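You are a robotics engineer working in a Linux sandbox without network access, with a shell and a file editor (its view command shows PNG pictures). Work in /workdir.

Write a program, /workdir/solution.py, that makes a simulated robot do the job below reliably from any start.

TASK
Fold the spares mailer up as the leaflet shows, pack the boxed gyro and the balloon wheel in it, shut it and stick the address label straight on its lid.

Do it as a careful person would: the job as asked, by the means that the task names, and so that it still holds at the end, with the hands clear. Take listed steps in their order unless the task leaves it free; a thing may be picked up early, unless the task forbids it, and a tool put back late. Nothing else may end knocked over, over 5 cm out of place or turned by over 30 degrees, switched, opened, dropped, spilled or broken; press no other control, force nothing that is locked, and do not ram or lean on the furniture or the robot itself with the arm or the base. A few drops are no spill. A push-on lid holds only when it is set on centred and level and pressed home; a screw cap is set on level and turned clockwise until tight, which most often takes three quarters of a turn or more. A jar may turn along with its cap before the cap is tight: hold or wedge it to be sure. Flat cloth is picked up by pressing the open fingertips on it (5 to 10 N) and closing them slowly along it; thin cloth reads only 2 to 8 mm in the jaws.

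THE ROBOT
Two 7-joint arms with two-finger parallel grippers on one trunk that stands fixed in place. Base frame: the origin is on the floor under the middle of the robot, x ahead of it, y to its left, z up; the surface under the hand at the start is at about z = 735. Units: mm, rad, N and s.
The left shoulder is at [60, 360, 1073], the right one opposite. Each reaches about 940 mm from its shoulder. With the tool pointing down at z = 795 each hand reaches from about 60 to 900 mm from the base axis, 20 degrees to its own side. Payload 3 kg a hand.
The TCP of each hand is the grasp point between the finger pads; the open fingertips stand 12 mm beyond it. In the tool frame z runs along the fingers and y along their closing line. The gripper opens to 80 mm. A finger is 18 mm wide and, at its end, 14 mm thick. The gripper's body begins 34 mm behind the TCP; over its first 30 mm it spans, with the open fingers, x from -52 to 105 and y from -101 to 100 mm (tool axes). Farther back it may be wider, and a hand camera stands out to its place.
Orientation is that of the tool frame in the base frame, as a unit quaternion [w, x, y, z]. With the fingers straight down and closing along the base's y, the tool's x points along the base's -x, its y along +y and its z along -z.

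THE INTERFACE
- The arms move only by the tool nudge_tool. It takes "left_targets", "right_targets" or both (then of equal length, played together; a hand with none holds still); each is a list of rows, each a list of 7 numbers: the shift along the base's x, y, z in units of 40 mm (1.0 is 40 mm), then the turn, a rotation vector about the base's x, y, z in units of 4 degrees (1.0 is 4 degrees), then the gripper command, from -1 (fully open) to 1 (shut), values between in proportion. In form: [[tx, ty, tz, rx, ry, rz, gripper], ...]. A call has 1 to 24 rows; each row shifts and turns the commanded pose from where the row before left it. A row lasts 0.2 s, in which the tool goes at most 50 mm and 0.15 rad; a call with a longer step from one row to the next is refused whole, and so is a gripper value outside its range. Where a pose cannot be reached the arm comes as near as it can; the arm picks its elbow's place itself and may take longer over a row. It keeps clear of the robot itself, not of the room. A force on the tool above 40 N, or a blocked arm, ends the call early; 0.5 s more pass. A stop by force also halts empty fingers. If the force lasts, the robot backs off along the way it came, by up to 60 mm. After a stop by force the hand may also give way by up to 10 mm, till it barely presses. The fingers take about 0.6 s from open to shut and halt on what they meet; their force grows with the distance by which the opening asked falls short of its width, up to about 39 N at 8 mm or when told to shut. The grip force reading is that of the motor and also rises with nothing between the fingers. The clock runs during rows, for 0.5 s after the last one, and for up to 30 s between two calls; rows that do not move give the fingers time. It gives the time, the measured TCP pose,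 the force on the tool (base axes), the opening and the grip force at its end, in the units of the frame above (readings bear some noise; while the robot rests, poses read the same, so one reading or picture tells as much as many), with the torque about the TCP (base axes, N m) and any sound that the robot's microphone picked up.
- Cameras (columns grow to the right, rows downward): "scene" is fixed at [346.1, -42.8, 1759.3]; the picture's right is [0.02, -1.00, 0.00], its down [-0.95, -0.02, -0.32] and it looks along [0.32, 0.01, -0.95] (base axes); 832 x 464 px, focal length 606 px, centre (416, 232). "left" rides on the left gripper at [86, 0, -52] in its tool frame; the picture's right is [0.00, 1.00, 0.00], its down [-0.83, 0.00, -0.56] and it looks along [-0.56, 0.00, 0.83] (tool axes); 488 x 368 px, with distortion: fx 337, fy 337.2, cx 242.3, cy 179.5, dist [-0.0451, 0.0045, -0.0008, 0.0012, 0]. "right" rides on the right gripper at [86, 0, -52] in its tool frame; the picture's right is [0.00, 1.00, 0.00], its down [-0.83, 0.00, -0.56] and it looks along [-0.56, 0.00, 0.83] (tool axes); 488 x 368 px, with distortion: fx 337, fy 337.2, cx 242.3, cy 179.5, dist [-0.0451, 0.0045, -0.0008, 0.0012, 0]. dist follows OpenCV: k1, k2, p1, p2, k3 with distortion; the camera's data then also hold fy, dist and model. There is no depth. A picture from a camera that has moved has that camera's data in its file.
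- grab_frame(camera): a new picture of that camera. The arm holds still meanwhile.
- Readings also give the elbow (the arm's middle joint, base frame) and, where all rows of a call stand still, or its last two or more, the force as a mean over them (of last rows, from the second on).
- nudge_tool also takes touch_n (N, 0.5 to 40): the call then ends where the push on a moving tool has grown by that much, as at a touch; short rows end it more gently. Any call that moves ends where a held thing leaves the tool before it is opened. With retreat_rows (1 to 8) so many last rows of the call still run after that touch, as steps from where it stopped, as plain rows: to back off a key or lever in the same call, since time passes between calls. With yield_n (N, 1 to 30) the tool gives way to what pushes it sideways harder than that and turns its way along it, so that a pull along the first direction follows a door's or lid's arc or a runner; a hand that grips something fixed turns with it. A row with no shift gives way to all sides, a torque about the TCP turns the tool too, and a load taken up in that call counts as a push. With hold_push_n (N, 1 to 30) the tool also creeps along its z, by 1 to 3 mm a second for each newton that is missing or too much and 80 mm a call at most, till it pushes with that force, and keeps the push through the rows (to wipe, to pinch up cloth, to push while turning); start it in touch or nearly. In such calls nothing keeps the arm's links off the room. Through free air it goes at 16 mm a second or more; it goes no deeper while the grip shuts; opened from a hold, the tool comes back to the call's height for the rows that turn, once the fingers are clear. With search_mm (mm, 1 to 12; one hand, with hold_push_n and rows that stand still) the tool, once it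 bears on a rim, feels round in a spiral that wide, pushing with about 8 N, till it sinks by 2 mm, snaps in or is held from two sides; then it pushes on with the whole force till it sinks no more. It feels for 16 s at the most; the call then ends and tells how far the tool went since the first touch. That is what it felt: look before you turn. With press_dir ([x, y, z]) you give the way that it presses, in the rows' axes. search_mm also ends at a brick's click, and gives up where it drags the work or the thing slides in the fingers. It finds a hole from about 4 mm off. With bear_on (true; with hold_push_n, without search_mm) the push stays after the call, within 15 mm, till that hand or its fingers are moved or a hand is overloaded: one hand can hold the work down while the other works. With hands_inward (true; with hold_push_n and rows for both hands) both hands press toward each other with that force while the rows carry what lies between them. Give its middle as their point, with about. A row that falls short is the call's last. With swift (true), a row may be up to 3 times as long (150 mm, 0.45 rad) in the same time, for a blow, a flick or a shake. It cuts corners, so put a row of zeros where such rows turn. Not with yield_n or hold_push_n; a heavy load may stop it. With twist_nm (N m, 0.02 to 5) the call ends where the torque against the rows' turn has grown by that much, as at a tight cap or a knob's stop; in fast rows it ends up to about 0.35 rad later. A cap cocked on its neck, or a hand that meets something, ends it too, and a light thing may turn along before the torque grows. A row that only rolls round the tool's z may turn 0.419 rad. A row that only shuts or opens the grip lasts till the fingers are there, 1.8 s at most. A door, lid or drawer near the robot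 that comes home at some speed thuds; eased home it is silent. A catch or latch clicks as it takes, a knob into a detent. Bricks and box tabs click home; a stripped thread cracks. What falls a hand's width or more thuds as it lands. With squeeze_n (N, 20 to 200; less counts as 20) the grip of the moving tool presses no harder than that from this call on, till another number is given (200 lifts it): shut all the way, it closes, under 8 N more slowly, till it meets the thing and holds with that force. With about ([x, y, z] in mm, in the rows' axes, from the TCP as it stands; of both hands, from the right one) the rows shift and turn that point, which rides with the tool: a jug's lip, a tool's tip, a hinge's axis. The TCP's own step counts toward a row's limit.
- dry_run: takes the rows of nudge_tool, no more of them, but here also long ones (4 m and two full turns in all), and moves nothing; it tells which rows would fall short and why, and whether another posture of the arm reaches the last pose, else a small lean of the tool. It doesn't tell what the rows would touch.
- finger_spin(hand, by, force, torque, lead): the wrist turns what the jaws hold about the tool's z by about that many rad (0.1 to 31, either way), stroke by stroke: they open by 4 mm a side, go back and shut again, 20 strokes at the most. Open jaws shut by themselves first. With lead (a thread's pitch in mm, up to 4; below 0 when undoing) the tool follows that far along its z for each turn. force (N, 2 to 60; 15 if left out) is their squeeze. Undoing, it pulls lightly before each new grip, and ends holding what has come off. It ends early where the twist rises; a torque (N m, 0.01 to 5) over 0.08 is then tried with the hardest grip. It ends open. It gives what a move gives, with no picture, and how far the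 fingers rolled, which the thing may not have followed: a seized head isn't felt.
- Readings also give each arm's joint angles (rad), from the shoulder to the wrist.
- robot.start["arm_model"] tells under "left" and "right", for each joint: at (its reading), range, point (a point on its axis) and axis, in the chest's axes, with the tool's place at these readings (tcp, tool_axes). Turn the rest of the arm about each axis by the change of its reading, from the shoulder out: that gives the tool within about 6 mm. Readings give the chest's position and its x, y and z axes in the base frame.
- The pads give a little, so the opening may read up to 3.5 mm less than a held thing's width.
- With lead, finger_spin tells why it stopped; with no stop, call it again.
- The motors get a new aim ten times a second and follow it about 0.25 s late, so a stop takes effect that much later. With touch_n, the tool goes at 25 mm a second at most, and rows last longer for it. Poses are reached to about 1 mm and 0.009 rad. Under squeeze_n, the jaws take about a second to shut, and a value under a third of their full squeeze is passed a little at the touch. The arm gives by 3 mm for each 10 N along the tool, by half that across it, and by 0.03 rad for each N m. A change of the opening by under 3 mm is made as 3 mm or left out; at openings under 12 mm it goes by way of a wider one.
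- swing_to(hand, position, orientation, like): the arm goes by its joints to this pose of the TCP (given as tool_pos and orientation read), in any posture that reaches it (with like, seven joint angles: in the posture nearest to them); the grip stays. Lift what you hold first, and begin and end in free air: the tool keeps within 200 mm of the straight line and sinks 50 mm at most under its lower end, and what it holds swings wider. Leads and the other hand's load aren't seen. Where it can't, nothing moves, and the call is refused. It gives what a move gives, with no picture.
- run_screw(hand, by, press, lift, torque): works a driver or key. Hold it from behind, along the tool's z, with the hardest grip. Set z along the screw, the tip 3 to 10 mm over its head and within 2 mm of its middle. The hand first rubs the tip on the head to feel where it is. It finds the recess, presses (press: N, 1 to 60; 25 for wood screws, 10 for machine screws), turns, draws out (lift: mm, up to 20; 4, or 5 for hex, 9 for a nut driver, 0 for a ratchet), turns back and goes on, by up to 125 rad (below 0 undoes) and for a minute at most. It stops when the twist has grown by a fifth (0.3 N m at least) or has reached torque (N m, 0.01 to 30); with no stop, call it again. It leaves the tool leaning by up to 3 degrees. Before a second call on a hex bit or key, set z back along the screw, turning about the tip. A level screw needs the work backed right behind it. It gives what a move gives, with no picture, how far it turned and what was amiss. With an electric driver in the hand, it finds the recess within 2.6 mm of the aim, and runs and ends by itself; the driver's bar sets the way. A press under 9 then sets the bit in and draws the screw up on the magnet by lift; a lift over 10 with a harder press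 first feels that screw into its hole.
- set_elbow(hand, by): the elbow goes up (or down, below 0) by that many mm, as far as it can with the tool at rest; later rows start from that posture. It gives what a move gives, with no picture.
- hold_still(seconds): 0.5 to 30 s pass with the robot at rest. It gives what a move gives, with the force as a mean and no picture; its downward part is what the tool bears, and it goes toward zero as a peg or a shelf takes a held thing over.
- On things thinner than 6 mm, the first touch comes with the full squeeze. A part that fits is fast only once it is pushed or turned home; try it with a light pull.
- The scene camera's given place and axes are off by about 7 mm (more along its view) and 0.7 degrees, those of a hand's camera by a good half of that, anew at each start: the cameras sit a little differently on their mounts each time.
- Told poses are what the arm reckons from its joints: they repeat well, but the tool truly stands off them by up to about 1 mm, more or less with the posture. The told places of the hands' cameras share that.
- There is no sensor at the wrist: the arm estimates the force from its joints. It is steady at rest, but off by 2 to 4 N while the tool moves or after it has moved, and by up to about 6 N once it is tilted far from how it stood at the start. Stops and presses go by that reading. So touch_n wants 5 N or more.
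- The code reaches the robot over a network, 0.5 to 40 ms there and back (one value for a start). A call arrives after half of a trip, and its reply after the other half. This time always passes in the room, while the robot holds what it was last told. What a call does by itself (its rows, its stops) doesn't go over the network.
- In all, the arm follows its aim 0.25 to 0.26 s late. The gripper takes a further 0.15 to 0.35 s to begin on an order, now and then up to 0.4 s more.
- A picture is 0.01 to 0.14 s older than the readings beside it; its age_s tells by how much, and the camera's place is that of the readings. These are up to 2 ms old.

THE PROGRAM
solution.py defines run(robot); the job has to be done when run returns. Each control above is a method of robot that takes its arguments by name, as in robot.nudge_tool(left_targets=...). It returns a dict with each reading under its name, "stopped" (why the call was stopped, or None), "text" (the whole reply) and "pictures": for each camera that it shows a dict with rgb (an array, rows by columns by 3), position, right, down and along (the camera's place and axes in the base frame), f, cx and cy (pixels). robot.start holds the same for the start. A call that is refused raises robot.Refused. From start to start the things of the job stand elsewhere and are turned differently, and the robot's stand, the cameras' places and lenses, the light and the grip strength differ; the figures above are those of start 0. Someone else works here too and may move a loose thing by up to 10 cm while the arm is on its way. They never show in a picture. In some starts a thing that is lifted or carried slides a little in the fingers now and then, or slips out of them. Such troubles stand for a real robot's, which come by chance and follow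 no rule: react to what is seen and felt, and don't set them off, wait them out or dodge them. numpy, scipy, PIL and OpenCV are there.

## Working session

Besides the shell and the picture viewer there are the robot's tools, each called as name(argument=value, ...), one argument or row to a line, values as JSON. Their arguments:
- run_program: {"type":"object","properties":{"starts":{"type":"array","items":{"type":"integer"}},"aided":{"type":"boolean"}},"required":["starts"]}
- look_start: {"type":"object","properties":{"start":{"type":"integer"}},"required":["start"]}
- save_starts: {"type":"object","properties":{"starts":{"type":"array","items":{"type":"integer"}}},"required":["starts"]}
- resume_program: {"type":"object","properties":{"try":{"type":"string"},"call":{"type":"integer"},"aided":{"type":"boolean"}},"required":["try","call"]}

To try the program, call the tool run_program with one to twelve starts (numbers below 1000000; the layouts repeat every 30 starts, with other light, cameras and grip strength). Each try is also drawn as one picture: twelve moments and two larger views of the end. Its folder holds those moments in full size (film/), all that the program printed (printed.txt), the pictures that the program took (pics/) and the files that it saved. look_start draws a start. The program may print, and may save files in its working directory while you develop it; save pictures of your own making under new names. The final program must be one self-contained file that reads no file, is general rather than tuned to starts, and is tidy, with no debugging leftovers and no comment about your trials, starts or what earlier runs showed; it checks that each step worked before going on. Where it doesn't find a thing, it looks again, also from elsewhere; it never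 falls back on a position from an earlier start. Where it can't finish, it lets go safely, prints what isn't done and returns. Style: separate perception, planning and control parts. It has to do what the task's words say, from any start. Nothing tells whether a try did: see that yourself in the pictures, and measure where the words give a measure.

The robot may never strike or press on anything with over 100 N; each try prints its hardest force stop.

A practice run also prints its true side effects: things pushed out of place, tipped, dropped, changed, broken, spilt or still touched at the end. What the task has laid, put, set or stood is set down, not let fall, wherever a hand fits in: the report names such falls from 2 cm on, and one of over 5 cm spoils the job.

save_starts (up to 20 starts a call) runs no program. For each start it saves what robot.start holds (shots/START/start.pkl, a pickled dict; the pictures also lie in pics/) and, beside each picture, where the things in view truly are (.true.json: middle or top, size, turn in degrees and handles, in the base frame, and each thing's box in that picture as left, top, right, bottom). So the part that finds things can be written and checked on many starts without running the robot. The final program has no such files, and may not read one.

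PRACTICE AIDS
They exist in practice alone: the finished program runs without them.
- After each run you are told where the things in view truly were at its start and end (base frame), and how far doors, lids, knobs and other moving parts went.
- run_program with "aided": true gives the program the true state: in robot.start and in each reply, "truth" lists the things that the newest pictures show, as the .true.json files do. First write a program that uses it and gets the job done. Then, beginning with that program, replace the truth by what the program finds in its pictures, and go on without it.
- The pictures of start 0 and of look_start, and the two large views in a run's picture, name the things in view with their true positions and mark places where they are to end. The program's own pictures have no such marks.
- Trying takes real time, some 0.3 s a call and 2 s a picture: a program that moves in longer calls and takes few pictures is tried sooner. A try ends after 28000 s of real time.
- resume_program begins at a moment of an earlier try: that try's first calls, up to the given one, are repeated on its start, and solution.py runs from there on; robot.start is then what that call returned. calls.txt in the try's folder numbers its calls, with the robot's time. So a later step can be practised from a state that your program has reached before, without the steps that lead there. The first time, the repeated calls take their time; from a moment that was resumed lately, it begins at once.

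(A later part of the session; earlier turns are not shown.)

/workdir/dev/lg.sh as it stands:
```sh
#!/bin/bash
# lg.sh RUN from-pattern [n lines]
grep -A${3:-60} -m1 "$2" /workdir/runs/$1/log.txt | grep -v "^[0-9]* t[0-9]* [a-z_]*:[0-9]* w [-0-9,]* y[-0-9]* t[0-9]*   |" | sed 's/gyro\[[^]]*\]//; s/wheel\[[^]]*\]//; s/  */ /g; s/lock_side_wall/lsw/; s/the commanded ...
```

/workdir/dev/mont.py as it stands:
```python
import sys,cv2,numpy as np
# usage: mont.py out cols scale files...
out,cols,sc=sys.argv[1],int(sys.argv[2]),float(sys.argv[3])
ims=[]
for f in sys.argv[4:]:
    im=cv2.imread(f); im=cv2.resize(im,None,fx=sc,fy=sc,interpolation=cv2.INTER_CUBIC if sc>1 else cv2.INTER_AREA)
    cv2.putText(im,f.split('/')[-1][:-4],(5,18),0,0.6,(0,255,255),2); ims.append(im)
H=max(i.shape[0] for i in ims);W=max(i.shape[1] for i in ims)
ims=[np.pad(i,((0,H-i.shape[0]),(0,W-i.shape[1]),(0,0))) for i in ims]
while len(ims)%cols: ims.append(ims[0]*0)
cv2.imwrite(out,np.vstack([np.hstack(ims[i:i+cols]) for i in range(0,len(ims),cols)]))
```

run_program(
  starts=[1,52,33,7,9,12,26,28],
  aided=true,
)

```text
start 1: the program ran to its end; ended at 651 s after 390 calls; force stops 0; side effects: none; picture: runs/067_start1/film.png
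truly, at the start (base frame, mm): spares mailer middle [572.0, -71.0, 748.0], turned -77.0 degrees; boxed gyro middle [718.0, 227.0, 755.0], turned 85.0 degrees; spares mailer inside top [576.0, -71.0, 750.0], turned -77.0 degrees; balloon wheel middle [540.0, 221.0, 755.0], turned 95.0 degrees; address label middle [649.0, -402.0, 822.0], turned -91.0 degrees; spares mailer left inner wall middle [530.0, 115.0, 748.0], turned to -0.0 degrees (shut 90.0, open 0.0); spares mailer left back ear middle [627.0, 64.0, 748.0], turned to 0.0 degrees (shut 90.0, open 0.0); spares mailer left wall top middle [537.0, 84.0, 748.0], turned to -0.0 degrees (shut 90.0, open 0.0); spares mailer left lid wing middle [714.0, 72.0, 748.0], turned to 0.0 degrees (shut 90.0, open 0.0); label feeder middle [687.0, -403.0, 784.0], turned -91.0 degrees; spares mailer left outer wall middle [544.0, 53.0, 748.0], turned to 0.0 degrees (shut 90.0, open 0.0); spares mailer right inner wall middle [614.0, -258.0, 748.0], turned to -0.0 degrees (shut 90.0, open 0.0); spares mailer right wall top middle [607.0, -227.0, 748.0], turned to -0.0 degrees (shut 90.0, open 0.0); spares mailer right front ear middle [516.0, -207.0, 748.0], turned to -0.0 degrees (shut 90.0, open 0.0); spares mailer right outer wall middle [600.0, -196.0, 748.0], turned to 0.0 degrees (shut 90.0, open 0.0); spares mailer left front ear middle [463.0, 27.0, 748.0], turned to -0.0 degrees (shut 90.0, open 0.0)
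truly, at the end (base frame, mm): address label middle [538.0, -73.0, 806.0], turned -89.0 degrees; spares mailer left wall top middle [533.0, 44.0, 807.0], turned to 88.4 degrees (shut 90.0, open 0.0); spares mailer right wall top middle [539.0, -146.0, 807.0], turned to 88.2 degrees (shut 90.0, open 0.0); spares mailer left lid wing middle [534.0, 31.0, 783.0], turned to 103.2 degrees (shut 90.0, open 0.0); spares mailer left outer wall middle [533.0, 47.0, 778.0], turned to 89.5 degrees (shut 90.0, open 0.0); spares mailer left inner wall middle [533.0, 40.0, 778.0], turned to 90.9 degrees (shut 90.0, open 0.0); spares mailer right lid wing middle [539.0, -134.0, 783.0], turned to 101.0 degrees (shut 90.0, open 0.0); spares mailer right outer wall middle [539.0, -150.0, 778.0], turned to 89.5 degrees (shut 90.0, open 0.0); spares mailer right inner wall middle [539.0, -142.0, 778.0], turned to 91.1 degrees (shut 90.0, open 0.0); spares mailer lid middle [537.0, -51.0, 804.0], turned to 91.5 degrees (shut 90.0, open 0.0); spares mailer back wall middle [592.0, -49.0, 778.0], turned to 90.9 degrees (shut 90.0, open 0.0); spares mailer tuck flap middle [482.0, -53.0, 776.0], turned to 88.0 degrees (shut 90.0, open 0.0); spares mailer front wall middle [479.0, -53.0, 777.0], turned to 89.4 degrees (shut 90.0, open 0.0); black project board middle [649.0, -57.0, 741.0], turned -91.0 degrees; label feeder middle [691.0, -402.0, 784.0], turned -91.0 degrees
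truly, parts that move: spares mailer left inner wall turns from 90 (shut) to 0 (open) degrees: -0 at the start, -0 to 134.4 on the way, 90.9 at the end; spares mailer left back ear turns from 90 (shut) to 0 (open) degrees: 0 at the start, -57 to 161 on the way, 89.5 at the end; spares mailer left wall top turns from 90 (shut) to 0 (open) degrees: -0 at the start, -0 to 90.6 on the way, 88.4 at the end; spares mailer left lid wing turns from 90 (shut) to 0 (open) degrees: 0 at the start, 0 to 172 on the way, 103.2 at the end; spares mailer left outer wall turns from 90 (shut) to 0 (open) degrees: 0 at the start, 0 to 90.6 on the way, 89.5 at the end; spares mailer right inner wall turns from 90 (shut) to 0 (open) degrees: -0 at the start, -0 to 136 on the way, 91.1 at the end; spares mailer right wall top turns from 90 (shut) to 0 (open) degrees: -0 at the start, -0 to 90.6 on the way, 88.2 at the end; spares mailer right front ear turns from 90 (shut) to 0 (open) degrees: -0 at the start, -0 to 161.1 on the way, 89.5 at the end
The mailer is packed, shut and labelled.

start 52: the program ran to its end; ended at 650 s after 387 calls; force stops 1, the hardest at 40 N; side effects: none; picture: runs/067_start52/film.png
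truly, at the start (base frame, mm): spares mailer middle [576.0, -51.0, 748.0], turned -94.0 degrees; boxed gyro middle [706.0, 244.0, 755.0], turned -164.0 degrees; spares mailer inside top [580.0, -51.0, 750.0], turned -94.0 degrees; balloon wheel middle [593.0, 257.0, 755.0], turned -117.0 degrees; address label middle [652.0, -355.0, 822.0], turned -89.0 degrees; spares mailer right inner wall middle [563.0, -242.0, 748.0], turned to -0.0 degrees (shut 90.0, open 0.0); spares mailer right wall top middle [565.0, -210.0, 748.0], turned to -0.0 degrees (shut 90.0, open 0.0); spares mailer right outer wall middle [567.0, -178.0, 748.0], turned to 0.0 degrees (shut 90.0, open 0.0); label feeder middle [690.0, -354.0, 784.0], turned -89.0 degrees; spares mailer right front ear middle [484.0, -164.0, 748.0], turned to -0.0 degrees (shut 90.0, open 0.0); spares mailer right back ear middle [652.0, -176.0, 748.0], turned to 0.0 degrees (shut 90.0, open 0.0); spares mailer left inner wall middle [589.0, 141.0, 748.0], turned to -0.0 degrees (shut 90.0, open 0.0); spares mailer right lid wing middle [738.0, -170.0, 748.0], turned to 0.0 degrees (shut 90.0, open 0.0); spares mailer front wall middle [491.0, -45.0, 748.0], turned to 0.0 degrees (shut 90.0, open 0.0); spares mailer left wall top middle [587.0, 109.0, 748.0], turned to -0.0 degrees (shut 90.0, open 0.0); spares mailer left outer wall middle [584.0, 77.0, 748.0], turned to 0.0 degrees (shut 90.0, open 0.0)
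truly, at the end (base frame, mm): address label middle [531.0, -27.0, 806.0], turned -87.0 degrees; spares mailer left wall top middle [524.0, 89.0, 807.0], turned to 90.1 degrees (shut 90.0, open 0.0); spares mailer right wall top middle [534.0, -101.0, 807.0], turned to 88.6 degrees (shut 90.0, open 0.0); spares mailer left lid wing middle [525.0, 76.0, 783.0], turned to 103.3 degrees (shut 90.0, open 0.0); spares mailer right lid wing middle [534.0, -88.0, 783.0], turned to 101.0 degrees (shut 90.0, open 0.0); spares mailer left outer wall middle [524.0, 93.0, 778.0], turned to 89.5 degrees (shut 90.0, open 0.0); spares mailer right outer wall middle [534.0, -104.0, 778.0], turned to 89.5 degrees (shut 90.0, open 0.0); spares mailer left inner wall middle [524.0, 86.0, 778.0], turned to 89.1 degrees (shut 90.0, open 0.0); spares mailer right inner wall middle [534.0, -97.0, 778.0], turned to 90.7 degrees (shut 90.0, open 0.0); spares mailer lid middle [530.0, -6.0, 804.0], turned to 91.5 degrees (shut 90.0, open 0.0); spares mailer back wall middle [585.0, -3.0, 778.0], turned to 90.9 degrees (shut 90.0, open 0.0); spares mailer tuck flap middle [475.0, -8.0, 776.0], turned to 88.0 degrees (shut 90.0, open 0.0); spares mailer front wall middle [472.0, -9.0, 777.0], turned to 89.3 degrees (shut 90.0, open 0.0); black project board middle [645.0, -10.0, 741.0], turned -89.0 degrees; label feeder middle [691.0, -354.0, 784.0], turned -90.0 degrees
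truly, parts that move: spares mailer right inner wall turns from 90 (shut) to 0 (open) degrees: -0 at the start, -0 to 135.8 on the way, 90.7 at the end; spares mailer right wall top turns from 90 (shut) to 0 (open) degrees: -0 at the start, -0.1 to 90.9 on the way, 88.6 at the end; spares mailer right outer wall turns from 90 (shut) to 0 (open) degrees: 0 at the start, -0.1 to 90.6 on the way, 89.5 at the end; spares mailer right front ear turns from 90 (shut) to 0 (open) degrees: -0 at the start, -0 to 162.3 on the way, 89.5 at the end; spares mailer right back ear turns from 90 (shut) to 0 (open) degrees: 0 at the start, -31.9 to 158.9 on the way, 89.5 at the end; spares mailer left inner wall turns from 90 (shut) to 0 (open) degrees: -0 at the start, -0 to 110.3 on the way, 89.1 at the end; spares mailer right lid wing turns from 90 (shut) to 0 (open) degrees: 0 at the start, 0 to 172 on the way, 101 at the end; spares mailer front wall turns from 90 (shut) to 0 (open) degrees: 0 at the start, 0 to 91.5 on the way, 89.3 at the end
The mailer is packed, shut and labelled.

start 33: the program ran to its end; ended at 627 s after 369 calls; force stops 0; side effects: none; picture: runs/067_start33/film.png
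truly, at the start (base frame, mm): spares mailer middle [567.0, -144.0, 748.0], turned -91.0 degrees; boxed gyro middle [694.0, 160.0, 755.0], turned -83.0 degrees; spares mailer inside top [571.0, -144.0, 750.0], turned -91.0 degrees; balloon wheel middle [554.0, 188.0, 755.0], turned -4.0 degrees; address label middle [648.0, -490.0, 822.0], turned -91.0 degrees; spares mailer right front ear middle [481.0, -263.0, 748.0], turned to -0.0 degrees (shut 90.0, open 0.0); spares mailer right outer wall middle [565.0, -271.0, 748.0], turned to 0.0 degrees (shut 90.0, open 0.0); spares mailer right wall top middle [565.0, -304.0, 748.0], turned to -0.0 degrees (shut 90.0, open 0.0); spares mailer right inner wall middle [564.0, -335.0, 748.0], turned to -0.0 degrees (shut 90.0, open 0.0); spares mailer front wall middle [481.0, -143.0, 748.0], turned to 0.0 degrees (shut 90.0, open 0.0); spares mailer right back ear middle [649.0, -265.0, 748.0], turned to 0.0 degrees (shut 90.0, open 0.0); spares mailer left inner wall middle [569.0, 48.0, 748.0], turned to -0.0 degrees (shut 90.0, open 0.0); spares mailer left wall top middle [569.0, 16.0, 748.0], turned to -0.0 degrees (shut 90.0, open 0.0); spares mailer left back ear middle [652.0, -25.0, 748.0], turned to 0.0 degrees (shut 90.0, open 0.0); spares mailer left outer wall middle [568.0, -16.0, 748.0], turned to 0.0 degrees (shut 90.0, open 0.0); spares mailer back wall middle [652.0, -145.0, 748.0], turned to -0.0 degrees (shut 90.0, open 0.0)
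truly, at the end (base frame, mm): address label middle [539.0, -159.0, 806.0], turned -88.0 degrees; spares mailer left wall top middle [534.0, -43.0, 807.0], turned to 89.3 degrees (shut 90.0, open 0.0); spares mailer right wall top middle [540.0, -234.0, 807.0], turned to 88.4 degrees (shut 90.0, open 0.0); spares mailer left lid wing middle [535.0, -56.0, 783.0], turned to 103.3 degrees (shut 90.0, open 0.0); spares mailer right lid wing middle [540.0, -221.0, 783.0], turned to 100.9 degrees (shut 90.0, open 0.0); spares mailer left outer wall middle [534.0, -40.0, 778.0], turned to 89.5 degrees (shut 90.0, open 0.0); spares mailer right outer wall middle [540.0, -237.0, 778.0], turned to 89.5 degrees (shut 90.0, open 0.0); spares mailer left inner wall middle [535.0, -47.0, 778.0], turned to 90.0 degrees (shut 90.0, open 0.0); spares mailer right inner wall middle [540.0, -230.0, 778.0], turned to 90.9 degrees (shut 90.0, open 0.0); spares mailer lid middle [538.0, -138.0, 804.0], turned to 91.5 degrees (shut 90.0, open 0.0); spares mailer back wall middle [593.0, -137.0, 778.0], turned to 90.9 degrees (shut 90.0, open 0.0); spares mailer tuck flap middle [483.0, -140.0, 776.0], turned to 88.0 degrees (shut 90.0, open 0.0); spares mailer front wall middle [480.0, -140.0, 777.0], turned to 89.3 degrees (shut 90.0, open 0.0); black project board middle [650.0, -145.0, 741.0], turned -91.0 degrees; label feeder middle [691.0, -490.0, 784.0], turned -91.0 degrees
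truly, parts that move: spares mailer right front ear turns from 90 (shut) to 0 (open) degrees: -0 at the start, -0 to 161.2 on the way, 89.5 at the end; spares mailer right outer wall turns from 90 (shut) to 0 (open) degrees: 0 at the start, 0 to 90.6 on the way, 89.5 at the end; spares mailer right wall top turns from 90 (shut) to 0 (open) degrees: -0 at the start, -0 to 90.6 on the way, 88.4 at the end; spares mailer right inner wall turns from 90 (shut) to 0 (open) degrees: -0 at the start, -0 to 136.3 on the way, 90.9 at the end; spares mailer front wall turns from 90 (shut) to 0 (open) degrees: 0 at the start, 0 to 91.8 on the way, 89.3 at the end; spares mailer right back ear turns from 90 (shut) to 0 (open) degrees: 0 at the start, -32 to 158.9 on the way, 89.5 at the end; spares mailer left inner wall turns from 90 (shut) to 0 (open) degrees: -0 at the start, -0 to 110.9 on the way, 90 at the end; spares mailer left wall top turns from 90 (shut) to 0 (open) degrees: -0 at the start, -0 to 98.6 on the way, 89.3 at the end
The mailer is packed, shut and labelled.

start 7: the program ran to its end; ended at 16 s after 20 calls; force stops 0; side effects: none; picture: runs/067_start7/film.png
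truly, at the start (base frame, mm): spares mailer middle [561.0, -114.0, 748.0], turned -90.0 degrees; boxed gyro middle [707.0, 183.0, 755.0], turned -75.0 degrees; spares mailer inside top [565.0, -114.0, 750.0], turned -90.0 degrees; balloon wheel middle [552.0, 171.0, 755.0], turned -55.0 degrees; address label middle [649.0, -459.0, 822.0], turned -90.0 degrees; spares mailer right front ear middle [477.0, -235.0, 748.0], turned to -0.0 degrees (shut 90.0, open 0.0); spares mailer right wall top middle [562.0, -274.0, 748.0], turned to -0.0 degrees (shut 90.0, open 0.0); spares mailer right outer wall middle [562.0, -242.0, 748.0], turned to 0.0 degrees (shut 90.0, open 0.0); spares mailer right inner wall middle [562.0, -306.0, 748.0], turned to -0.0 degrees (shut 90.0, open 0.0); spares mailer front wall middle [475.0, -115.0, 748.0], turned to 0.0 degrees (shut 90.0, open 0.0); spares mailer left inner wall middle [559.0, 77.0, 748.0], turned to -0.0 degrees (shut 90.0, open 0.0); spares mailer left wall top middle [560.0, 45.0, 748.0], turned to -0.0 degrees (shut 90.0, open 0.0); spares mailer right back ear middle [646.0, -234.0, 748.0], turned to 0.0 degrees (shut 90.0, open 0.0); spares mailer left outer wall middle [560.0, 13.0, 748.0], turned to 0.0 degrees (shut 90.0, open 0.0); spares mailer left back ear middle [644.0, 6.0, 748.0], turned to 0.0 degrees (shut 90.0, open 0.0); spares mailer left front ear middle [476.0, 5.0, 748.0], turned to -0.0 degrees (shut 90.0, open 0.0)
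truly, at the end (base frame, mm): spares mailer middle [561.0, -114.0, 748.0], turned -90.0 degrees; boxed gyro middle [707.0, 183.0, 755.0], turned -75.0 degrees; spares mailer inside top [565.0, -114.0, 750.0], turned -90.0 degrees; balloon wheel middle [552.0, 171.0, 755.0], turned -55.0 degrees; address label middle [649.0, -459.0, 822.0], turned -90.0 degrees; spares mailer front wall middle [475.0, -115.0, 748.0], turned to 0.0 degrees (shut 90.0, open 0.0); spares mailer right front ear middle [477.0, -235.0, 748.0], turned to -0.0 degrees (shut 90.0, open 0.0); spares mailer right outer wall middle [562.0, -242.0, 748.0], turned to 0.0 degrees (shut 90.0, open 0.0); spares mailer left inner wall middle [559.0, 77.0, 748.0], turned to -0.0 degrees (shut 90.0, open 0.0); spares mailer right wall top middle [562.0, -274.0, 748.0], turned to -0.0 degrees (shut 90.0, open 0.0); spares mailer left wall top middle [560.0, 45.0, 748.0], turned to -0.0 degrees (shut 90.0, open 0.0); spares mailer back wall middle [646.0, -114.0, 748.0], turned to -0.0 degrees (shut 90.0, open 0.0); spares mailer right back ear middle [646.0, -234.0, 748.0], turned to 0.0 degrees (shut 90.0, open 0.0); spares mailer right inner wall middle [562.0, -306.0, 748.0], turned to -0.0 degrees (shut 90.0, open 0.0); black project board middle [644.0, -114.0, 741.0], turned -90.0 degrees; spares mailer left outer wall middle [560.0, 13.0, 748.0], turned to 0.0 degrees (shut 90.0, open 0.0)
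truly, parts that move: spares mailer right front ear turns from 90 (shut) to 0 (open) degrees: -0 at the start, -0 to -0 on the way, -0 at the end; spares mailer right wall top turns from 90 (shut) to 0 (open) degrees: -0 at the start, -0 to -0 on the way, -0 at the end; spares mailer right outer wall turns from 90 (shut) to 0 (open) degrees: 0 at the start, 0 to 0 on the way, 0 at the end; spares mailer right inner wall turns from 90 (shut) to 0 (open) degrees: -0 at the start, -0 to -0 on the way, -0 at the end; spares mailer front wall turns from 90 (shut) to 0 (open) degrees: 0 at the start, 0 to 0 on the way, 0 at the end; spares mailer left inner wall turns from 90 (shut) to 0 (open) degrees: -0 at the start, -0 to -0 on the way, -0 at the end; spares mailer left wall top turns from 90 (shut) to 0 (open) degrees: -0 at the start, -0 to -0 on the way, -0 at the end; spares mailer right back ear turns from 90 (shut) to 0 (open) degrees: 0 at the start, 0 to 0 on the way, 0 at the end
Stopped while finding the things: the mailer was not found.
Not done: finding the things, placing the blank, raising the back wall, creasing the back wall, raising the front wall, taking it in the left hand, folding the right ears, locking the right wall, taking it in the right hand, folding the left ears, locking the left wall, letting go of the tray, packing the gyro, packing the wheel, creasing the wings, shutting the lid, peeling the label, sticking the label on

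start 9: the program ran to its end; ended at 657 s after 385 calls; force stops 0; side effects: none; picture: runs/067_start9/film.png
truly, at the start (base frame, mm): spares mailer middle [572.0, 80.0, 748.0], turned -90.0 degrees; boxed gyro middle [706.0, 459.0, 755.0], turned 77.0 degrees; spares mailer inside top [576.0, 80.0, 750.0], turned -90.0 degrees; balloon wheel middle [667.0, 334.0, 755.0], turned 144.0 degrees; address label middle [658.0, -265.0, 822.0], turned -90.0 degrees; label feeder middle [696.0, -265.0, 784.0], turned -90.0 degrees; spares mailer right inner wall middle [572.0, -112.0, 748.0], turned to -0.0 degrees (shut 90.0, open 0.0); spares mailer right wall top middle [572.0, -80.0, 748.0], turned to -0.0 degrees (shut 90.0, open 0.0); spares mailer right back ear middle [656.0, -40.0, 748.0], turned to 0.0 degrees (shut 90.0, open 0.0); spares mailer right outer wall middle [572.0, -48.0, 748.0], turned to 0.0 degrees (shut 90.0, open 0.0); spares mailer left front ear middle [488.0, 200.0, 748.0], turned to -0.0 degrees (shut 90.0, open 0.0); spares mailer right lid wing middle [742.0, -28.0, 748.0], turned to 0.0 degrees (shut 90.0, open 0.0); spares mailer left inner wall middle [572.0, 272.0, 748.0], turned to -0.0 degrees (shut 90.0, open 0.0); spares mailer left wall top middle [572.0, 240.0, 748.0], turned to -0.0 degrees (shut 90.0, open 0.0); spares mailer left outer wall middle [572.0, 208.0, 748.0], turned to 0.0 degrees (shut 90.0, open 0.0); spares mailer right front ear middle [488.0, -40.0, 748.0], turned to -0.0 degrees (shut 90.0, open 0.0)
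truly, at the end (base frame, mm): address label middle [546.0, 64.0, 806.0], turned -87.0 degrees; spares mailer left wall top middle [539.0, 179.0, 807.0], turned to 90.0 degrees (shut 90.0, open 0.0); spares mailer right wall top middle [548.0, -11.0, 807.0], turned to 88.3 degrees (shut 90.0, open 0.0); spares mailer left lid wing middle [540.0, 166.0, 783.0], turned to 103.2 degrees (shut 90.0, open 0.0); spares mailer right lid wing middle [548.0, 1.0, 783.0], turned to 101.0 degrees (shut 90.0, open 0.0); spares mailer left outer wall middle [539.0, 182.0, 778.0], turned to 89.5 degrees (shut 90.0, open 0.0); spares mailer right outer wall middle [548.0, -14.0, 778.0], turned to 89.5 degrees (shut 90.0, open 0.0); spares mailer left inner wall middle [539.0, 175.0, 778.0], turned to 89.3 degrees (shut 90.0, open 0.0); spares mailer right inner wall middle [548.0, -7.0, 778.0], turned to 91.0 degrees (shut 90.0, open 0.0); spares mailer lid middle [544.0, 84.0, 804.0], turned to 91.5 degrees (shut 90.0, open 0.0); spares mailer back wall middle [600.0, 87.0, 778.0], turned to 90.9 degrees (shut 90.0, open 0.0); spares mailer front wall middle [487.0, 81.0, 777.0], turned to 89.3 degrees (shut 90.0, open 0.0); spares mailer tuck flap middle [490.0, 81.0, 776.0], turned to 88.0 degrees (shut 90.0, open 0.0); black project board middle [655.0, 80.0, 741.0], turned -90.0 degrees; label feeder middle [696.0, -265.0, 784.0], turned -90.0 degrees
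truly, parts that move: spares mailer right inner wall turns from 90 (shut) to 0 (open) degrees: -0 at the start, -0 to 136.6 on the way, 91 at the end; spares mailer right wall top turns from 90 (shut) to 0 (open) degrees: -0 at the start, -0.1 to 90.8 on the way, 88.3 at the end; spares mailer right back ear turns from 90 (shut) to 0 (open) degrees: 0 at the start, -33.8 to 157.4 on the way, 89.5 at the end; spares mailer right outer wall turns from 90 (shut) to 0 (open) degrees: 0 at the start, -0.1 to 90.6 on the way, 89.5 at the end; spares mailer left front ear turns from 90 (shut) to 0 (open) degrees: -0 at the start, -0 to 163.4 on the way, 89.6 at the end; spares mailer right lid wing turns from 90 (shut) to 0 (open) degrees: 0 at the start, 0 to 172 on the way, 101 at the end; spares mailer left inner wall turns from 90 (shut) to 0 (open) degrees: -0 at the start, -0 to 111.6 on the way, 89.3 at the end; spares mailer left wall top turns from 90 (shut) to 0 (open) degrees: -0 at the start, -0.1 to 98.6 on the way, 90 at the end
The mailer is packed, shut and labelled.

start 12: the program ran to its end; ended at 200 s after 112 calls; force stops 0; side effects: none; picture: runs/067_start12/film.png
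truly, at the start (base frame, mm): spares mailer middle [561.0, -74.0, 748.0], turned -90.0 degrees; boxed gyro middle [698.0, 294.0, 755.0], turned -172.0 degrees; spares mailer inside top [565.0, -74.0, 750.0], turned -90.0 degrees; balloon wheel middle [502.0, 265.0, 755.0], turned 32.0 degrees; address label middle [649.0, -418.0, 822.0], turned -90.0 degrees; spares mailer right inner wall middle [562.0, -266.0, 748.0], turned to -0.0 degrees (shut 90.0, open 0.0); spares mailer right wall top middle [562.0, -234.0, 748.0], turned to -0.0 degrees (shut 90.0, open 0.0); spares mailer right outer wall middle [562.0, -201.0, 748.0], turned to 0.0 degrees (shut 90.0, open 0.0); spares mailer left inner wall middle [559.0, 118.0, 748.0], turned to -0.0 degrees (shut 90.0, open 0.0); spares mailer right front ear middle [477.0, -194.0, 748.0], turned to -0.0 degrees (shut 90.0, open 0.0); spares mailer right back ear middle [646.0, -193.0, 748.0], turned to 0.0 degrees (shut 90.0, open 0.0); spares mailer left wall top middle [559.0, 86.0, 748.0], turned to -0.0 degrees (shut 90.0, open 0.0); spares mailer left front ear middle [476.0, 45.0, 748.0], turned to -0.0 degrees (shut 90.0, open 0.0); spares mailer left outer wall middle [560.0, 54.0, 748.0], turned to 0.0 degrees (shut 90.0, open 0.0); label feeder middle [687.0, -418.0, 784.0], turned -90.0 degrees; spares mailer right lid wing middle [732.0, -181.0, 748.0], turned to 0.0 degrees (shut 90.0, open 0.0)
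truly, at the end (base frame, mm): spares mailer middle [588.0, -78.0, 749.0], turned -83.0 degrees; boxed gyro middle [698.0, 294.0, 755.0], turned -172.0 degrees; spares mailer inside top [592.0, -78.0, 750.0], turned -83.0 degrees; balloon wheel middle [502.0, 264.0, 755.0], turned 32.0 degrees; address label middle [649.0, -418.0, 822.0], turned -90.0 degrees; spares mailer left lid wing middle [667.0, 41.0, 854.0], turned to 1.3 degrees (shut 90.0, open 0.0); spares mailer right lid wing middle [695.0, -173.0, 854.0], turned to 0.0 degrees (shut 90.0, open 0.0); spares mailer right front ear middle [528.0, -207.0, 767.0], turned to -0.0 degrees (shut 90.0, open 0.0); spares mailer left front ear middle [497.0, 31.0, 767.0], turned to 0.0 degrees (shut 90.0, open 0.0); spares mailer left inner wall middle [564.0, 112.0, 749.0], turned to 0.0 degrees (shut 90.0, open 0.0); spares mailer left wall top middle [568.0, 80.0, 749.0], turned to 0.4 degrees (shut 90.0, open 0.0); spares mailer right inner wall middle [613.0, -268.0, 749.0], turned to 0.0 degrees (shut 90.0, open 0.0); spares mailer right wall top middle [609.0, -237.0, 749.0], turned to -0.1 degrees (shut 90.0, open 0.0); spares mailer left back ear middle [644.0, 47.0, 774.0], turned to -26.1 degrees (shut 90.0, open 0.0); spares mailer left outer wall middle [572.0, 48.0, 749.0], turned to -0.0 degrees (shut 90.0, open 0.0); spares mailer right outer wall middle [605.0, -205.0, 749.0], turned to 0.0 degrees (shut 90.0, open 0.0)
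truly, parts that move: spares mailer right inner wall turns from 90 (shut) to 0 (open) degrees: -0 at the start, -0 to 0.1 on the way, 0 at the end; spares mailer right wall top turns from 90 (shut) to 0 (open) degrees: -0 at the start, -0.1 to -0 on the way, -0.1 at the end; spares mailer right outer wall turns from 90 (shut) to 0 (open) degrees: 0 at the start, 0 to 0.2 on the way, 0 at the end; spares mailer left inner wall turns from 90 (shut) to 0 (open) degrees: -0 at the start, -0 to 0.1 on the way, 0 at the end; spares mailer right front ear turns from 90 (shut) to 0 (open) degrees: -0 at the start, -0 to -0 on the way, -0 at the end; spares mailer right back ear turns from 90 (shut) to 0 (open) degrees: 0 at the start, -32.9 to 0.1 on the way, -28.8 at the end; spares mailer left wall top turns from 90 (shut) to 0 (open) degrees: -0 at the start, -0.1 to 0.4 on the way, 0.4 at the end; spares mailer left front ear turns from 90 (shut) to 0 (open) degrees: -0 at the start, -0 to -0 on the way, 0 at the end
Stopped while raising the front wall: the front wall does not come up.
Not done: raising the front wall, taking it in the left hand, folding the right ears, locking the right wall, taking it in the right hand, folding the left ears, locking the left wall, letting go of the tray, packing the gyro, packing the wheel, creasing the wings, shutting the lid, peeling the label, sticking the label on

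start 26: the program ran to its end; ended at 393 s after 210 calls; force stops 4, the hardest at 45 N; side effects: none; picture: runs/067_start26/film.png
truly, at the start (base frame, mm): spares mailer middle [570.0, 56.0, 748.0], turned -90.0 degrees; boxed gyro middle [723.0, 313.0, 755.0], turned -8.0 degrees; spares mailer inside top [574.0, 56.0, 750.0], turned -90.0 degrees; balloon wheel middle [552.0, 371.0, 755.0], turned 86.0 degrees; address label middle [658.0, -289.0, 822.0], turned -90.0 degrees; spares mailer right wall top middle [571.0, -104.0, 748.0], turned to -0.0 degrees (shut 90.0, open 0.0); spares mailer right outer wall middle [570.0, -72.0, 748.0], turned to 0.0 degrees (shut 90.0, open 0.0); spares mailer right inner wall middle [571.0, -136.0, 748.0], turned to -0.0 degrees (shut 90.0, open 0.0); spares mailer right front ear middle [486.0, -65.0, 748.0], turned to -0.0 degrees (shut 90.0, open 0.0); spares mailer right back ear middle [655.0, -64.0, 748.0], turned to 0.0 degrees (shut 90.0, open 0.0); spares mailer front wall middle [484.0, 55.0, 748.0], turned to 0.0 degrees (shut 90.0, open 0.0); spares mailer left inner wall middle [568.0, 247.0, 748.0], turned to -0.0 degrees (shut 90.0, open 0.0); spares mailer left wall top middle [569.0, 216.0, 748.0], turned to -0.0 degrees (shut 90.0, open 0.0); spares mailer left front ear middle [485.0, 175.0, 748.0], turned to -0.0 degrees (shut 90.0, open 0.0); spares mailer back wall middle [655.0, 56.0, 748.0], turned to -0.0 degrees (shut 90.0, open 0.0); black project board middle [653.0, 56.0, 741.0], turned -90.0 degrees
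truly, at the end (base frame, mm): spares mailer middle [684.0, -21.0, 748.0], turned -90.0 degrees; boxed gyro middle [723.0, 313.0, 755.0], turned -8.0 degrees; spares mailer inside top [688.0, -21.0, 750.0], turned -90.0 degrees; balloon wheel middle [552.0, 371.0, 755.0], turned 86.0 degrees; spares mailer tuck flap middle [790.0, -21.0, 932.0], turned to -1.0 degrees (shut 90.0, open 0.0); spares mailer left lid wing middle [760.0, 87.0, 859.0], turned to 1.1 degrees (shut 90.0, open 0.0); spares mailer left inner wall middle [685.0, 90.0, 817.0], turned to 32.4 degrees (shut 90.0, open 0.0); spares mailer lid middle [760.0, -21.0, 858.0], turned to -22.4 degrees (shut 90.0, open 0.0); spares mailer right lid wing middle [760.0, -129.0, 859.0], turned to 0.0 degrees (shut 90.0, open 0.0); spares mailer right wall top middle [684.0, -116.0, 807.0], turned to 88.9 degrees (shut 90.0, open 0.0); spares mailer left wall top middle [685.0, 113.0, 796.0], turned to 60.0 degrees (shut 90.0, open 0.0); spares mailer left back ear middle [716.0, 74.0, 776.0], turned to 90.6 degrees (shut 90.0, open 0.0); spares mailer left front ear middle [653.0, 73.0, 776.0], turned to 93.3 degrees (shut 90.0, open 0.0); spares mailer left outer wall middle [685.0, 96.0, 771.0], turned to 50.2 degrees (shut 90.0, open 0.0); spares mailer right inner wall middle [684.0, -112.0, 778.0], turned to 90.4 degrees (shut 90.0, open 0.0); spares mailer right outer wall middle [684.0, -119.0, 778.0], turned to 89.5 degrees (shut 90.0, open 0.0)
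truly, parts that move: spares mailer right wall top turns from 90 (shut) to 0 (open) degrees: -0 at the start, -0.1 to 90.7 on the way, 88.9 at the end; spares mailer right outer wall turns from 90 (shut) to 0 (open) degrees: 0 at the start, 0 to 90.6 on the way, 89.5 at the end; spares mailer right inner wall turns from 90 (shut) to 0 (open) degrees: -0 at the start, -0 to 137.3 on the way, 90.4 at the end; spares mailer right front ear turns from 90 (shut) to 0 (open) degrees: -0 at the start, -0 to 165.6 on the way, 89.5 at the end; spares mailer right back ear turns from 90 (shut) to 0 (open) degrees: 0 at the start, -33.8 to 158.6 on the way, 89.5 at the end; spares mailer front wall turns from 90 (shut) to 0 (open) degrees: 0 at the start, 0 to 92 on the way, 90.3 at the end; spares mailer left inner wall turns from 90 (shut) to 0 (open) degrees: -0 at the start, -0 to 136.3 on the way, 32.4 at the end; spares mailer left wall top turns from 90 (shut) to 0 (open) degrees: -0 at the start, -0 to 93.3 on the way, 60 at the end
Stopped while locking the left wall: stopped in row 4 (left hand): the force on the tool passed its limit at 45 N (the readings are from after the stop).
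Not done: locking the left wall, letting go of the tray, packing the gyro, packing the wheel, creasing the wings, shutting the lid, peeling the label, sticking the label on

start 28: the program ran to its end; ended at 637 s after 377 calls; force stops 0; side effects: none; picture: runs/067_start28/film.png
truly, at the start (base frame, mm): spares mailer middle [565.0, -5.0, 748.0], turned -90.0 degrees; boxed gyro middle [716.0, 345.0, 755.0], turned -82.0 degrees; spares mailer inside top [569.0, -5.0, 750.0], turned -90.0 degrees; balloon wheel middle [552.0, 315.0, 755.0], turned -24.0 degrees; address label middle [651.0, -350.0, 822.0], turned -90.0 degrees; label feeder middle [689.0, -350.0, 784.0], turned -90.0 degrees; spares mailer right inner wall middle [565.0, -197.0, 748.0], turned to -0.0 degrees (shut 90.0, open 0.0); spares mailer right back ear middle [649.0, -125.0, 748.0], turned to 0.0 degrees (shut 90.0, open 0.0); spares mailer right wall top middle [565.0, -165.0, 748.0], turned to -0.0 degrees (shut 90.0, open 0.0); spares mailer right outer wall middle [565.0, -132.0, 748.0], turned to 0.0 degrees (shut 90.0, open 0.0); spares mailer right lid wing middle [735.0, -113.0, 748.0], turned to 0.0 degrees (shut 90.0, open 0.0); spares mailer left inner wall middle [565.0, 187.0, 748.0], turned to -0.0 degrees (shut 90.0, open 0.0); spares mailer right front ear middle [481.0, -125.0, 748.0], turned to -0.0 degrees (shut 90.0, open 0.0); spares mailer left wall top middle [565.0, 155.0, 748.0], turned to -0.0 degrees (shut 90.0, open 0.0); spares mailer back wall middle [650.0, -5.0, 748.0], turned to -0.0 degrees (shut 90.0, open 0.0); spares mailer left front ear middle [480.0, 115.0, 748.0], turned to -0.0 degrees (shut 90.0, open 0.0)
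truly, at the end (base frame, mm): spares mailer middle [535.0, -3.0, 748.0], turned -87.0 degrees; address label middle [535.0, -25.0, 806.0], turned -87.0 degrees; spares mailer left wall top middle [531.0, 92.0, 807.0], turned to 89.1 degrees (shut 90.0, open 0.0); spares mailer right wall top middle [540.0, -98.0, 807.0], turned to 89.2 degrees (shut 90.0, open 0.0); spares mailer left lid wing middle [532.0, 79.0, 783.0], turned to 103.3 degrees (shut 90.0, open 0.0); spares mailer left outer wall middle [531.0, 95.0, 778.0], turned to 89.5 degrees (shut 90.0, open 0.0); spares mailer left inner wall middle [531.0, 88.0, 778.0], turned to 90.2 degrees (shut 90.0, open 0.0); spares mailer right lid wing middle [540.0, -86.0, 783.0], turned to 101.3 degrees (shut 90.0, open 0.0); spares mailer right outer wall middle [540.0, -102.0, 778.0], turned to 89.5 degrees (shut 90.0, open 0.0); spares mailer right inner wall middle [539.0, -94.0, 778.0], turned to 90.1 degrees (shut 90.0, open 0.0); spares mailer lid middle [536.0, -3.0, 804.0], turned to 91.5 degrees (shut 90.0, open 0.0); spares mailer front wall middle [478.0, -6.0, 777.0], turned to 89.3 degrees (shut 90.0, open 0.0); spares mailer tuck flap middle [482.0, -6.0, 776.0], turned to 88.0 degrees (shut 90.0, open 0.0); spares mailer back wall middle [591.0, -1.0, 778.0], turned to 90.9 degrees (shut 90.0, open 0.0); black project board middle [648.0, -5.0, 741.0], turned -90.0 degrees; label feeder middle [692.0, -349.0, 784.0], turned -90.0 degrees
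truly, parts that move: spares mailer right inner wall turns from 90 (shut) to 0 (open) degrees: -0 at the start, -0 to 134.3 on the way, 90.1 at the end; spares mailer right back ear turns from 90 (shut) to 0 (open) degrees: 0 at the start, -34.3 to 157.6 on the way, 89.5 at the end; spares mailer right wall top turns from 90 (shut) to 0 (open) degrees: -0 at the start, -0 to 91.5 on the way, 89.2 at the end; spares mailer right outer wall turns from 90 (shut) to 0 (open) degrees: 0 at the start, -0.2 to 90.6 on the way, 89.5 at the end; spares mailer right lid wing turns from 90 (shut) to 0 (open) degrees: 0 at the start, 0 to 172 on the way, 101.3 at the end; spares mailer left inner wall turns from 90 (shut) to 0 (open) degrees: -0 at the start, -0 to 135.8 on the way, 90.2 at the end; spares mailer right front ear turns from 90 (shut) to 0 (open) degrees: -0 at the start, -0 to 163.5 on the way, 89.5 at the end; spares mailer left wall top turns from 90 (shut) to 0 (open) degrees: -0 at the start, -0.1 to 90.9 on the way, 89.1 at the end
The mailer is packed, shut and labelled.
```

```bash
cd /workdir; dev/lg.sh 067_start12 "== raising the front" 34 150; echo; dev/lg.sh 067_start26 "== locking the left" 40 200; grep -h STOP runs/067_start{52,26}/log.txt | cut -c1-170; cd dev; python3 mont.py ../tmp/m.png 4 0.8 $(ls ../runs/067_start7/pics/*.png | grep -v /000_)
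```

```text
== raising the front wall after call 65
66 t119 raise_front_wall:6 lr 528,-79,748 y4 t0 | l[-1,0,0] w80 s9 r[-2,2,0] w44 s59 
67 t121 raise_front_wall:7 l 529,-79,748 y4 t0 | l[-7,3,18] w80 s9 r[0,2,0] w44 
68 t122 raise_front_wall:8 l 529,-79,748 y4 t0 | l[-7,4,25] w80 s9 r[0,2,0] w44 
69 t122 raise_front_wall:8 l 529,-79,748 y4 t0 | l[-8,4,27] w80 s9 r[0,2,0] w44 
70 t123 raise_front_wall:10 r 529,-79,748 y4 t0 | l[-7,4,26] w80 r[0,1,2] w44 s60 
71 t127 raise_front_wall:10 r 533,-79,748 y5 t0 F=66 | l[-1,1,25] w80 r[-5,-1,8] w45 s66 
72 t128 raise_front_wall:10 r 533,-79,748 y5 t0 F=81 | l[-2,1,25] w80 r[-4,0,1] w16 s66 
73 t131 raise_front_wall:11 l 551,-74,752 y8 t3 B=87 F=55 | l[-2,0,-1] w80 s6 r[0,3,1] w16 
74 t136 raise_front_wall:12 r 545,-79,750 y4 t1 F=72 | l[-2,0,-1] w80 r[1,1,2] w9 s66 
75 t138 raise_front_wall:17 r 549,-78,753 y5 t4 B=84 F=40 | l[-2,0,-1] w80 r[0,0,0] w41 s66 
76 t140 raise_front_wall:17 r 550,-78,748 y5 t0 | l[-2,0,0] w80 r[1,2,0] w80 s66 
77 t142 raise_front_wall:19 lr 550,-78,748 y5 t0 | l[-2,-1,0] w80 s3 r[1,1,0] w80 s61 
81 t148 raise_front_wall:6 lr 550,-78,748 y5 t0 | l[-1,0,2] w80 s12 r[-1,1,1] w44 s56 
82 t149 raise_front_wall:7 l 550,-78,748 y5 t0 | l[-7,6,19] w80 s12 r[0,2,1] w44 
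83 t150 raise_front_wall:8 l 550,-78,748 y5 t0 | l[-9,7,26] w80 s12 r[0,2,1] w44 
84 t151 raise_front_wall:10 r 550,-78,748 y5 t0 | l[-9,7,25] w80 r[0,-1,2] w44 s56 
85 t154 raise_front_wall:10 r 552,-79,748 y6 t0 F=70 | l[-6,5,26] w80 r[-1,0,0] w44 s64 
86 t155 raise_front_wall:10 r 552,-79,748 y6 t0 F=84 | l[-5,4,24] w80 r[-2,1,1] w17 s64 
87 t158 raise_front_wall:11 l 577,-78,752 y6 t3 B=82 F=54 RBe=-30 | l[-1,0,0] w80 s10 r[1,2,1] w16 
88 t163 raise_front_wall:12 r 566,-79,749 y5 t1 F=74 | l[-1,0,1] w80 r[-1,0,2] w8 s64 
89 t165 raise_front_wall:17 r 569,-78,753 y6 t4 F=43 | l[-1,0,0] w80 r[1,2,0] w40 s63 
90 t166 raise_front_wall:17 r 569,-78,748 y6 t0 | l[-2,1,0] w80 r[0,3,0] w80 s64 
91 t168 raise_front_wall:19 lr 569,-78,748 y6 t0 | l[-1,1,0] w80 s6 r[0,0,0] w80 s57 
95 t173 raise_front_wall:6 lr 569,-78,748 y6 t0 F=41 | l[0,0,0] w80 s16 r[-1,1,0] w44 s53 
96 t175 raise_front_wall:7 l 569,-78,748 y6 t0 | l[-7,4,20] w80 s16 r[-1,1,0] w44 
97 t176 raise_front_wall:8 l 569,-79,748 y6 t0 | l[-9,6,27] w80 s16 r[-1,1,0] w44 
98 t177 raise_front_wall:10 r 570,-79,748 y6 t0 | l[-9,6,27] w80 r[0,-1,1] w44 s54 
99 t180 raise_front_wall:10 r 571,-79,748 y7 t0 F=70 | l[-6,2,25] w80 r[-1,1,0] w44 s61 
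100 t181 raise_front_wall:10 r 572,-79,748 y7 t0 F=84 | l[-5,3,25] w80 r[-3,0,1] w16 s61 
101 t183 raise_front_wall:11 l 589,-72,751 y12 t3 F=56 | l[-2,0,0] w80 s14 r[1,0,0] w17 
102 t189 raise_front_wall:12 r 587,-79,749 y7 t0 F=73 | l[-2,0,0] w80 r[0,1,0] w9 s61 
103 t190 raise_front_wall:17 r 589,-78,752 y7 t3 F=45 | l[-2,0,0] w80 r[1,1,1] w40 s61 

== locking the left wall after call 173
174 t318 lsw:2 l 682,-21,748 y0 t0 | l[-1,1,0] w80 s21 r[-1,0,14] w3 
175 t320 lsw:3 l 682,-21,748 y0 t0 | l[-1,1,-1] w0 s18 r[0,0,14] w3 
176 t322 lsw:3 l 682,-21,748 y0 t0 | l[-3,7,5] w0 s18 r[0,0,14] w3 
177 t327 lsw:3 l 682,-22,748 y0 t0 Li=48 Lo=11 Lt=17 | l[0,3,-1] w0 s34 r[-1,-1,14] w3 
178 t329 lsw:3 l 682,-22,748 y0 t0 Li=34 Lo=60 Lt=11 | l[-1,2,-3] w0 s32 r[-1,-1,15] w3 
179 t332 lsw:3 l 682,-22,748 y0 t0 Li=38 Lo=70 | l[-2,2,2] w80 s32 r[-1,-2,15] w3 
180 t335 lsw:7 l 682,-22,748 y0 t0 Li=82 Lo=90 Lt=18 | l[-1,2,2] w56 s33 r[-1,-1,15] w3 
181 t337 lsw:7 l 683,-23,749 y0 t0 LBe=90 LFe=90 Li=133 Lt=15 | l[0,1,0] w32 s22 r[0,2,-1] w3 STOP stopped in row 6 (left hand): the held thing left the tool; 
182 t339 lsw:7 r 683,-22,748 y0 t0 | l[0,2,0] w32 r[0,-3,14] w3 s69 
183 t340 lsw:7 l 683,-22,748 y0 t0 | l[-1,0,0] w32 s22 r[0,-2,14] w3 
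184 t341 lsw:7 l 683,-19,749 y1 t0 Li=136 Lt=21 | l[-1,-3,-1] w23 s19 r[-2,1,14] w3 
185 t343 lsw:7 l 683,-19,749 y0 t0 Li=125 Lt=51 | l[0,4,0] w10 s19 r[0,2,13] w3 
186 t344 lsw:8 l 683,-19,748 y1 t0 Lt=34 | l[-2,0,-1] w36 s26 r[0,2,13] w3 
187 t350 lsw:8 l 683,-19,748 y0 t0 Li=110 Lt=70 | l[-2,-4,7] w37 s15 r[0,2,13] w3 
188 t352 lsw:8 l 681,-15,748 y1 t0 | l[-3,-13,3] w38 s11 r[4,9,10] w3 
189 t354 lsw:8 l 681,-15,748 y1 t0 | l[-7,-2,16] w36 s17 r[4,9,10] w3 
190 t355 lsw:8 l 682,-16,748 y1 t0 | l[-10,0,22] w36 s17 r[5,9,9] w3 
191 t356 lsw:8 l 682,-16,748 y1 t0 | l[-10,0,27] w36 s17 r[5,9,9] w3 
192 t357 lsw:8 l 682,-16,748 y1 t0 Li=109 | l[-12,1,29] w36 s17 r[5,9,9] w3 
194 t361 lsw:9 l 682,-17,749 y1 t0 Li=78 Lo=51 Lt=38 | l[-2,0,-1] w60 s17 r[1,6,12] w3 
195 t363 lsw:11 l 682,-18,749 y1 t0 | l[-1,1,-2] w80 s18 r[0,5,12] w3 
198 t367 lsw:15 l 682,-18,749 y1 t0 | l[0,0,-1] w80 s26 r[0,5,13] w3 
199 t370 lsw:7 l 685,-23,748 y-1 t0 Li=25 Lo=62 Lt=87 | l[0,2,3] w56 s24 r[-1,-1,1] w3 STOP stopped in row 12 (left hand): the force on the tool passed its limit at 44 N (the readings are from after t
200 t371 lsw:7 r 685,-23,748 y-1 t0 Li=27 | l[0,3,4] w56 r[0,-8,17] w3 s68 
201 t375 lsw:7 l 686,-25,748 y-1 t0 Li=22 Lo=60 Lt=90 | l[-3,4,6] w56 s24 r[0,0,2] w3 STOP stopped in row 16 (left hand): the force on the tool passed its limit at 43 N (the readings are from after th
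202 t377 lsw:7 r 686,-25,748 y-1 t0 | l[-1,5,7] w56 r[0,-12,19] w3 s68 
203 t380 lsw:7 l 687,-26,748 y-1 t0 Li=18 Lt=93 | l[0,5,6] w56 s24 r[0,0,3] w3 STOP stopped in row 15 (left hand): the force on the tool passed its limit at 42 N (the readings are from after the
204 t382 lsw:7 r 686,-26,748 y-1 t0 | l[1,5,6] w56 r[3,-11,19] w3 s67 
205 t383 lsw:9 l 688,-26,748 y-1 t0 LFe=93 Li=26 Lt=87 | l[-2,4,5] w36 s15 r[-1,0,2] w3 STOP stopped in row 4 (left hand): the force on the tool passed its limit at 45 N (the readings are from after t
206 t385 lsw:9 r 687,-26,748 y-1 t0 | l[-2,4,6] w36 r[5,-12,18] w3 s67 
207 t386 give_up:4 l 685,-21,748 y-1 t0 Li=32 Lo=50 Lt=71 | l[0,2,-1] w76 s15 r[2,-4,17] w3 
208 t388 give_up:5 l 685,-21,748 y-1 t0 | l[-1,2,-2] w76 s13 r[3,-3,17] w3 
209 t390 give_up:4 r 684,-21,748 y0 t0 | l[-1,1,-1] w76 r[1,1,-1] w42 s66 
210 t393 give_up:5 r 684,-21,748 y0 t0 Lt=60 | l[-2,0,-1] w76 r[1,2,-2] w42 s65 
END {'B': 90.6, 'F': 90.5, 'lid': -22.4, 'LBe': 90.4, 'RBe': 89.7, 'RFe': 89.5, 'Ri': 90.4, 'Ro': 90.5, 'Rt': 90.1, 'LFe': 93.3, 'Li': 32.4, 'Lo': 49.9, 'Lt': 60.0} [([278.0, 320.9, 1313.0], [0.014, 0
18 t20 place_blank:6 r 577,-46,749 y-4 t0   | l[1,-2,-2] w80 r[0,0,1] w10 s1 q6=0.25  STOP stopped in row 11 (right hand): the force on the tool passed its limit at 40 N 
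130 t235 lock_side_wall:7 r 529,-12,749 y1 t0 RFe=90 Ri=133 Rt=13  | l[-1,-2,-1] w3 r[0,2,0] w33 s62  STOP stopped in row 6 (right hand): the held thing left the tool; th
133 t240 lock_side_wall:7 r 529,-14,749 y1 t0 Ri=134 Rt=26  | l[-1,-3,1] w3 r[0,2,-1] w22 s58  STOP stopped in row 3 (right hand): the held thing left the tool; the comma
193 t357 lock_side_wall:7 l 679,-87,749 y0 t0 LBe=95 Li=48 Lt=98  | l[0,0,0] w31 s22 r[0,1,0] w3  STOP stopped in row 6 (left hand): the held thing left the tool; the com
196 t361 lock_side_wall:7 l 680,-86,749 y0 t0 LBe=92 LFe=92 Li=62  | l[0,0,0] w22 s18 r[0,1,-1] w3  STOP stopped in row 3 (left hand): the held thing left the tool; the c
119 t218 lock_side_wall:7 r 538,56,749 y1 t0 RBe=90 RFe=90 Ri=134 Rt=13  | l[0,0,-1] w3 r[2,3,0] w32 s63  STOP stopped in row 6 (right hand): the held thing left the tool
181 t337 lock_side_wall:7 l 683,-23,749 y0 t0 LBe=90 LFe=90 Li=133 Lt=15  | l[0,1,0] w32 s22 r[0,2,-1] w3  STOP stopped in row 6 (left hand): the held thing left the tool
199 t370 lock_side_wall:7 l 685,-23,748 y-1 t0 Li=25 Lo=62 Lt=87  | l[0,2,3] w56 s24 r[-1,-1,1] w3  STOP stopped in row 12 (left hand): the force on the tool passed its l
201 t375 lock_side_wall:7 l 686,-25,748 y-1 t0 Li=22 Lo=60 Lt=90  | l[-3,4,6] w56 s24 r[0,0,2] w3  STOP stopped in row 16 (left hand): the force on the tool passed its li
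203 t380 lock_side_wall:7 l 687,-26,748 y-1 t0 Li=18 Lt=93  | l[0,5,6] w56 s24 r[0,0,3] w3  STOP stopped in row 15 (left hand): the force on the tool passed its limit at 
205 t383 lock_side_wall:9 l 688,-26,748 y-1 t0 LFe=93 Li=26 Lt=87  | l[-2,4,5] w36 s15 r[-1,0,2] w3  STOP stopped in row 4 (left hand): the force on the tool passed its l
```

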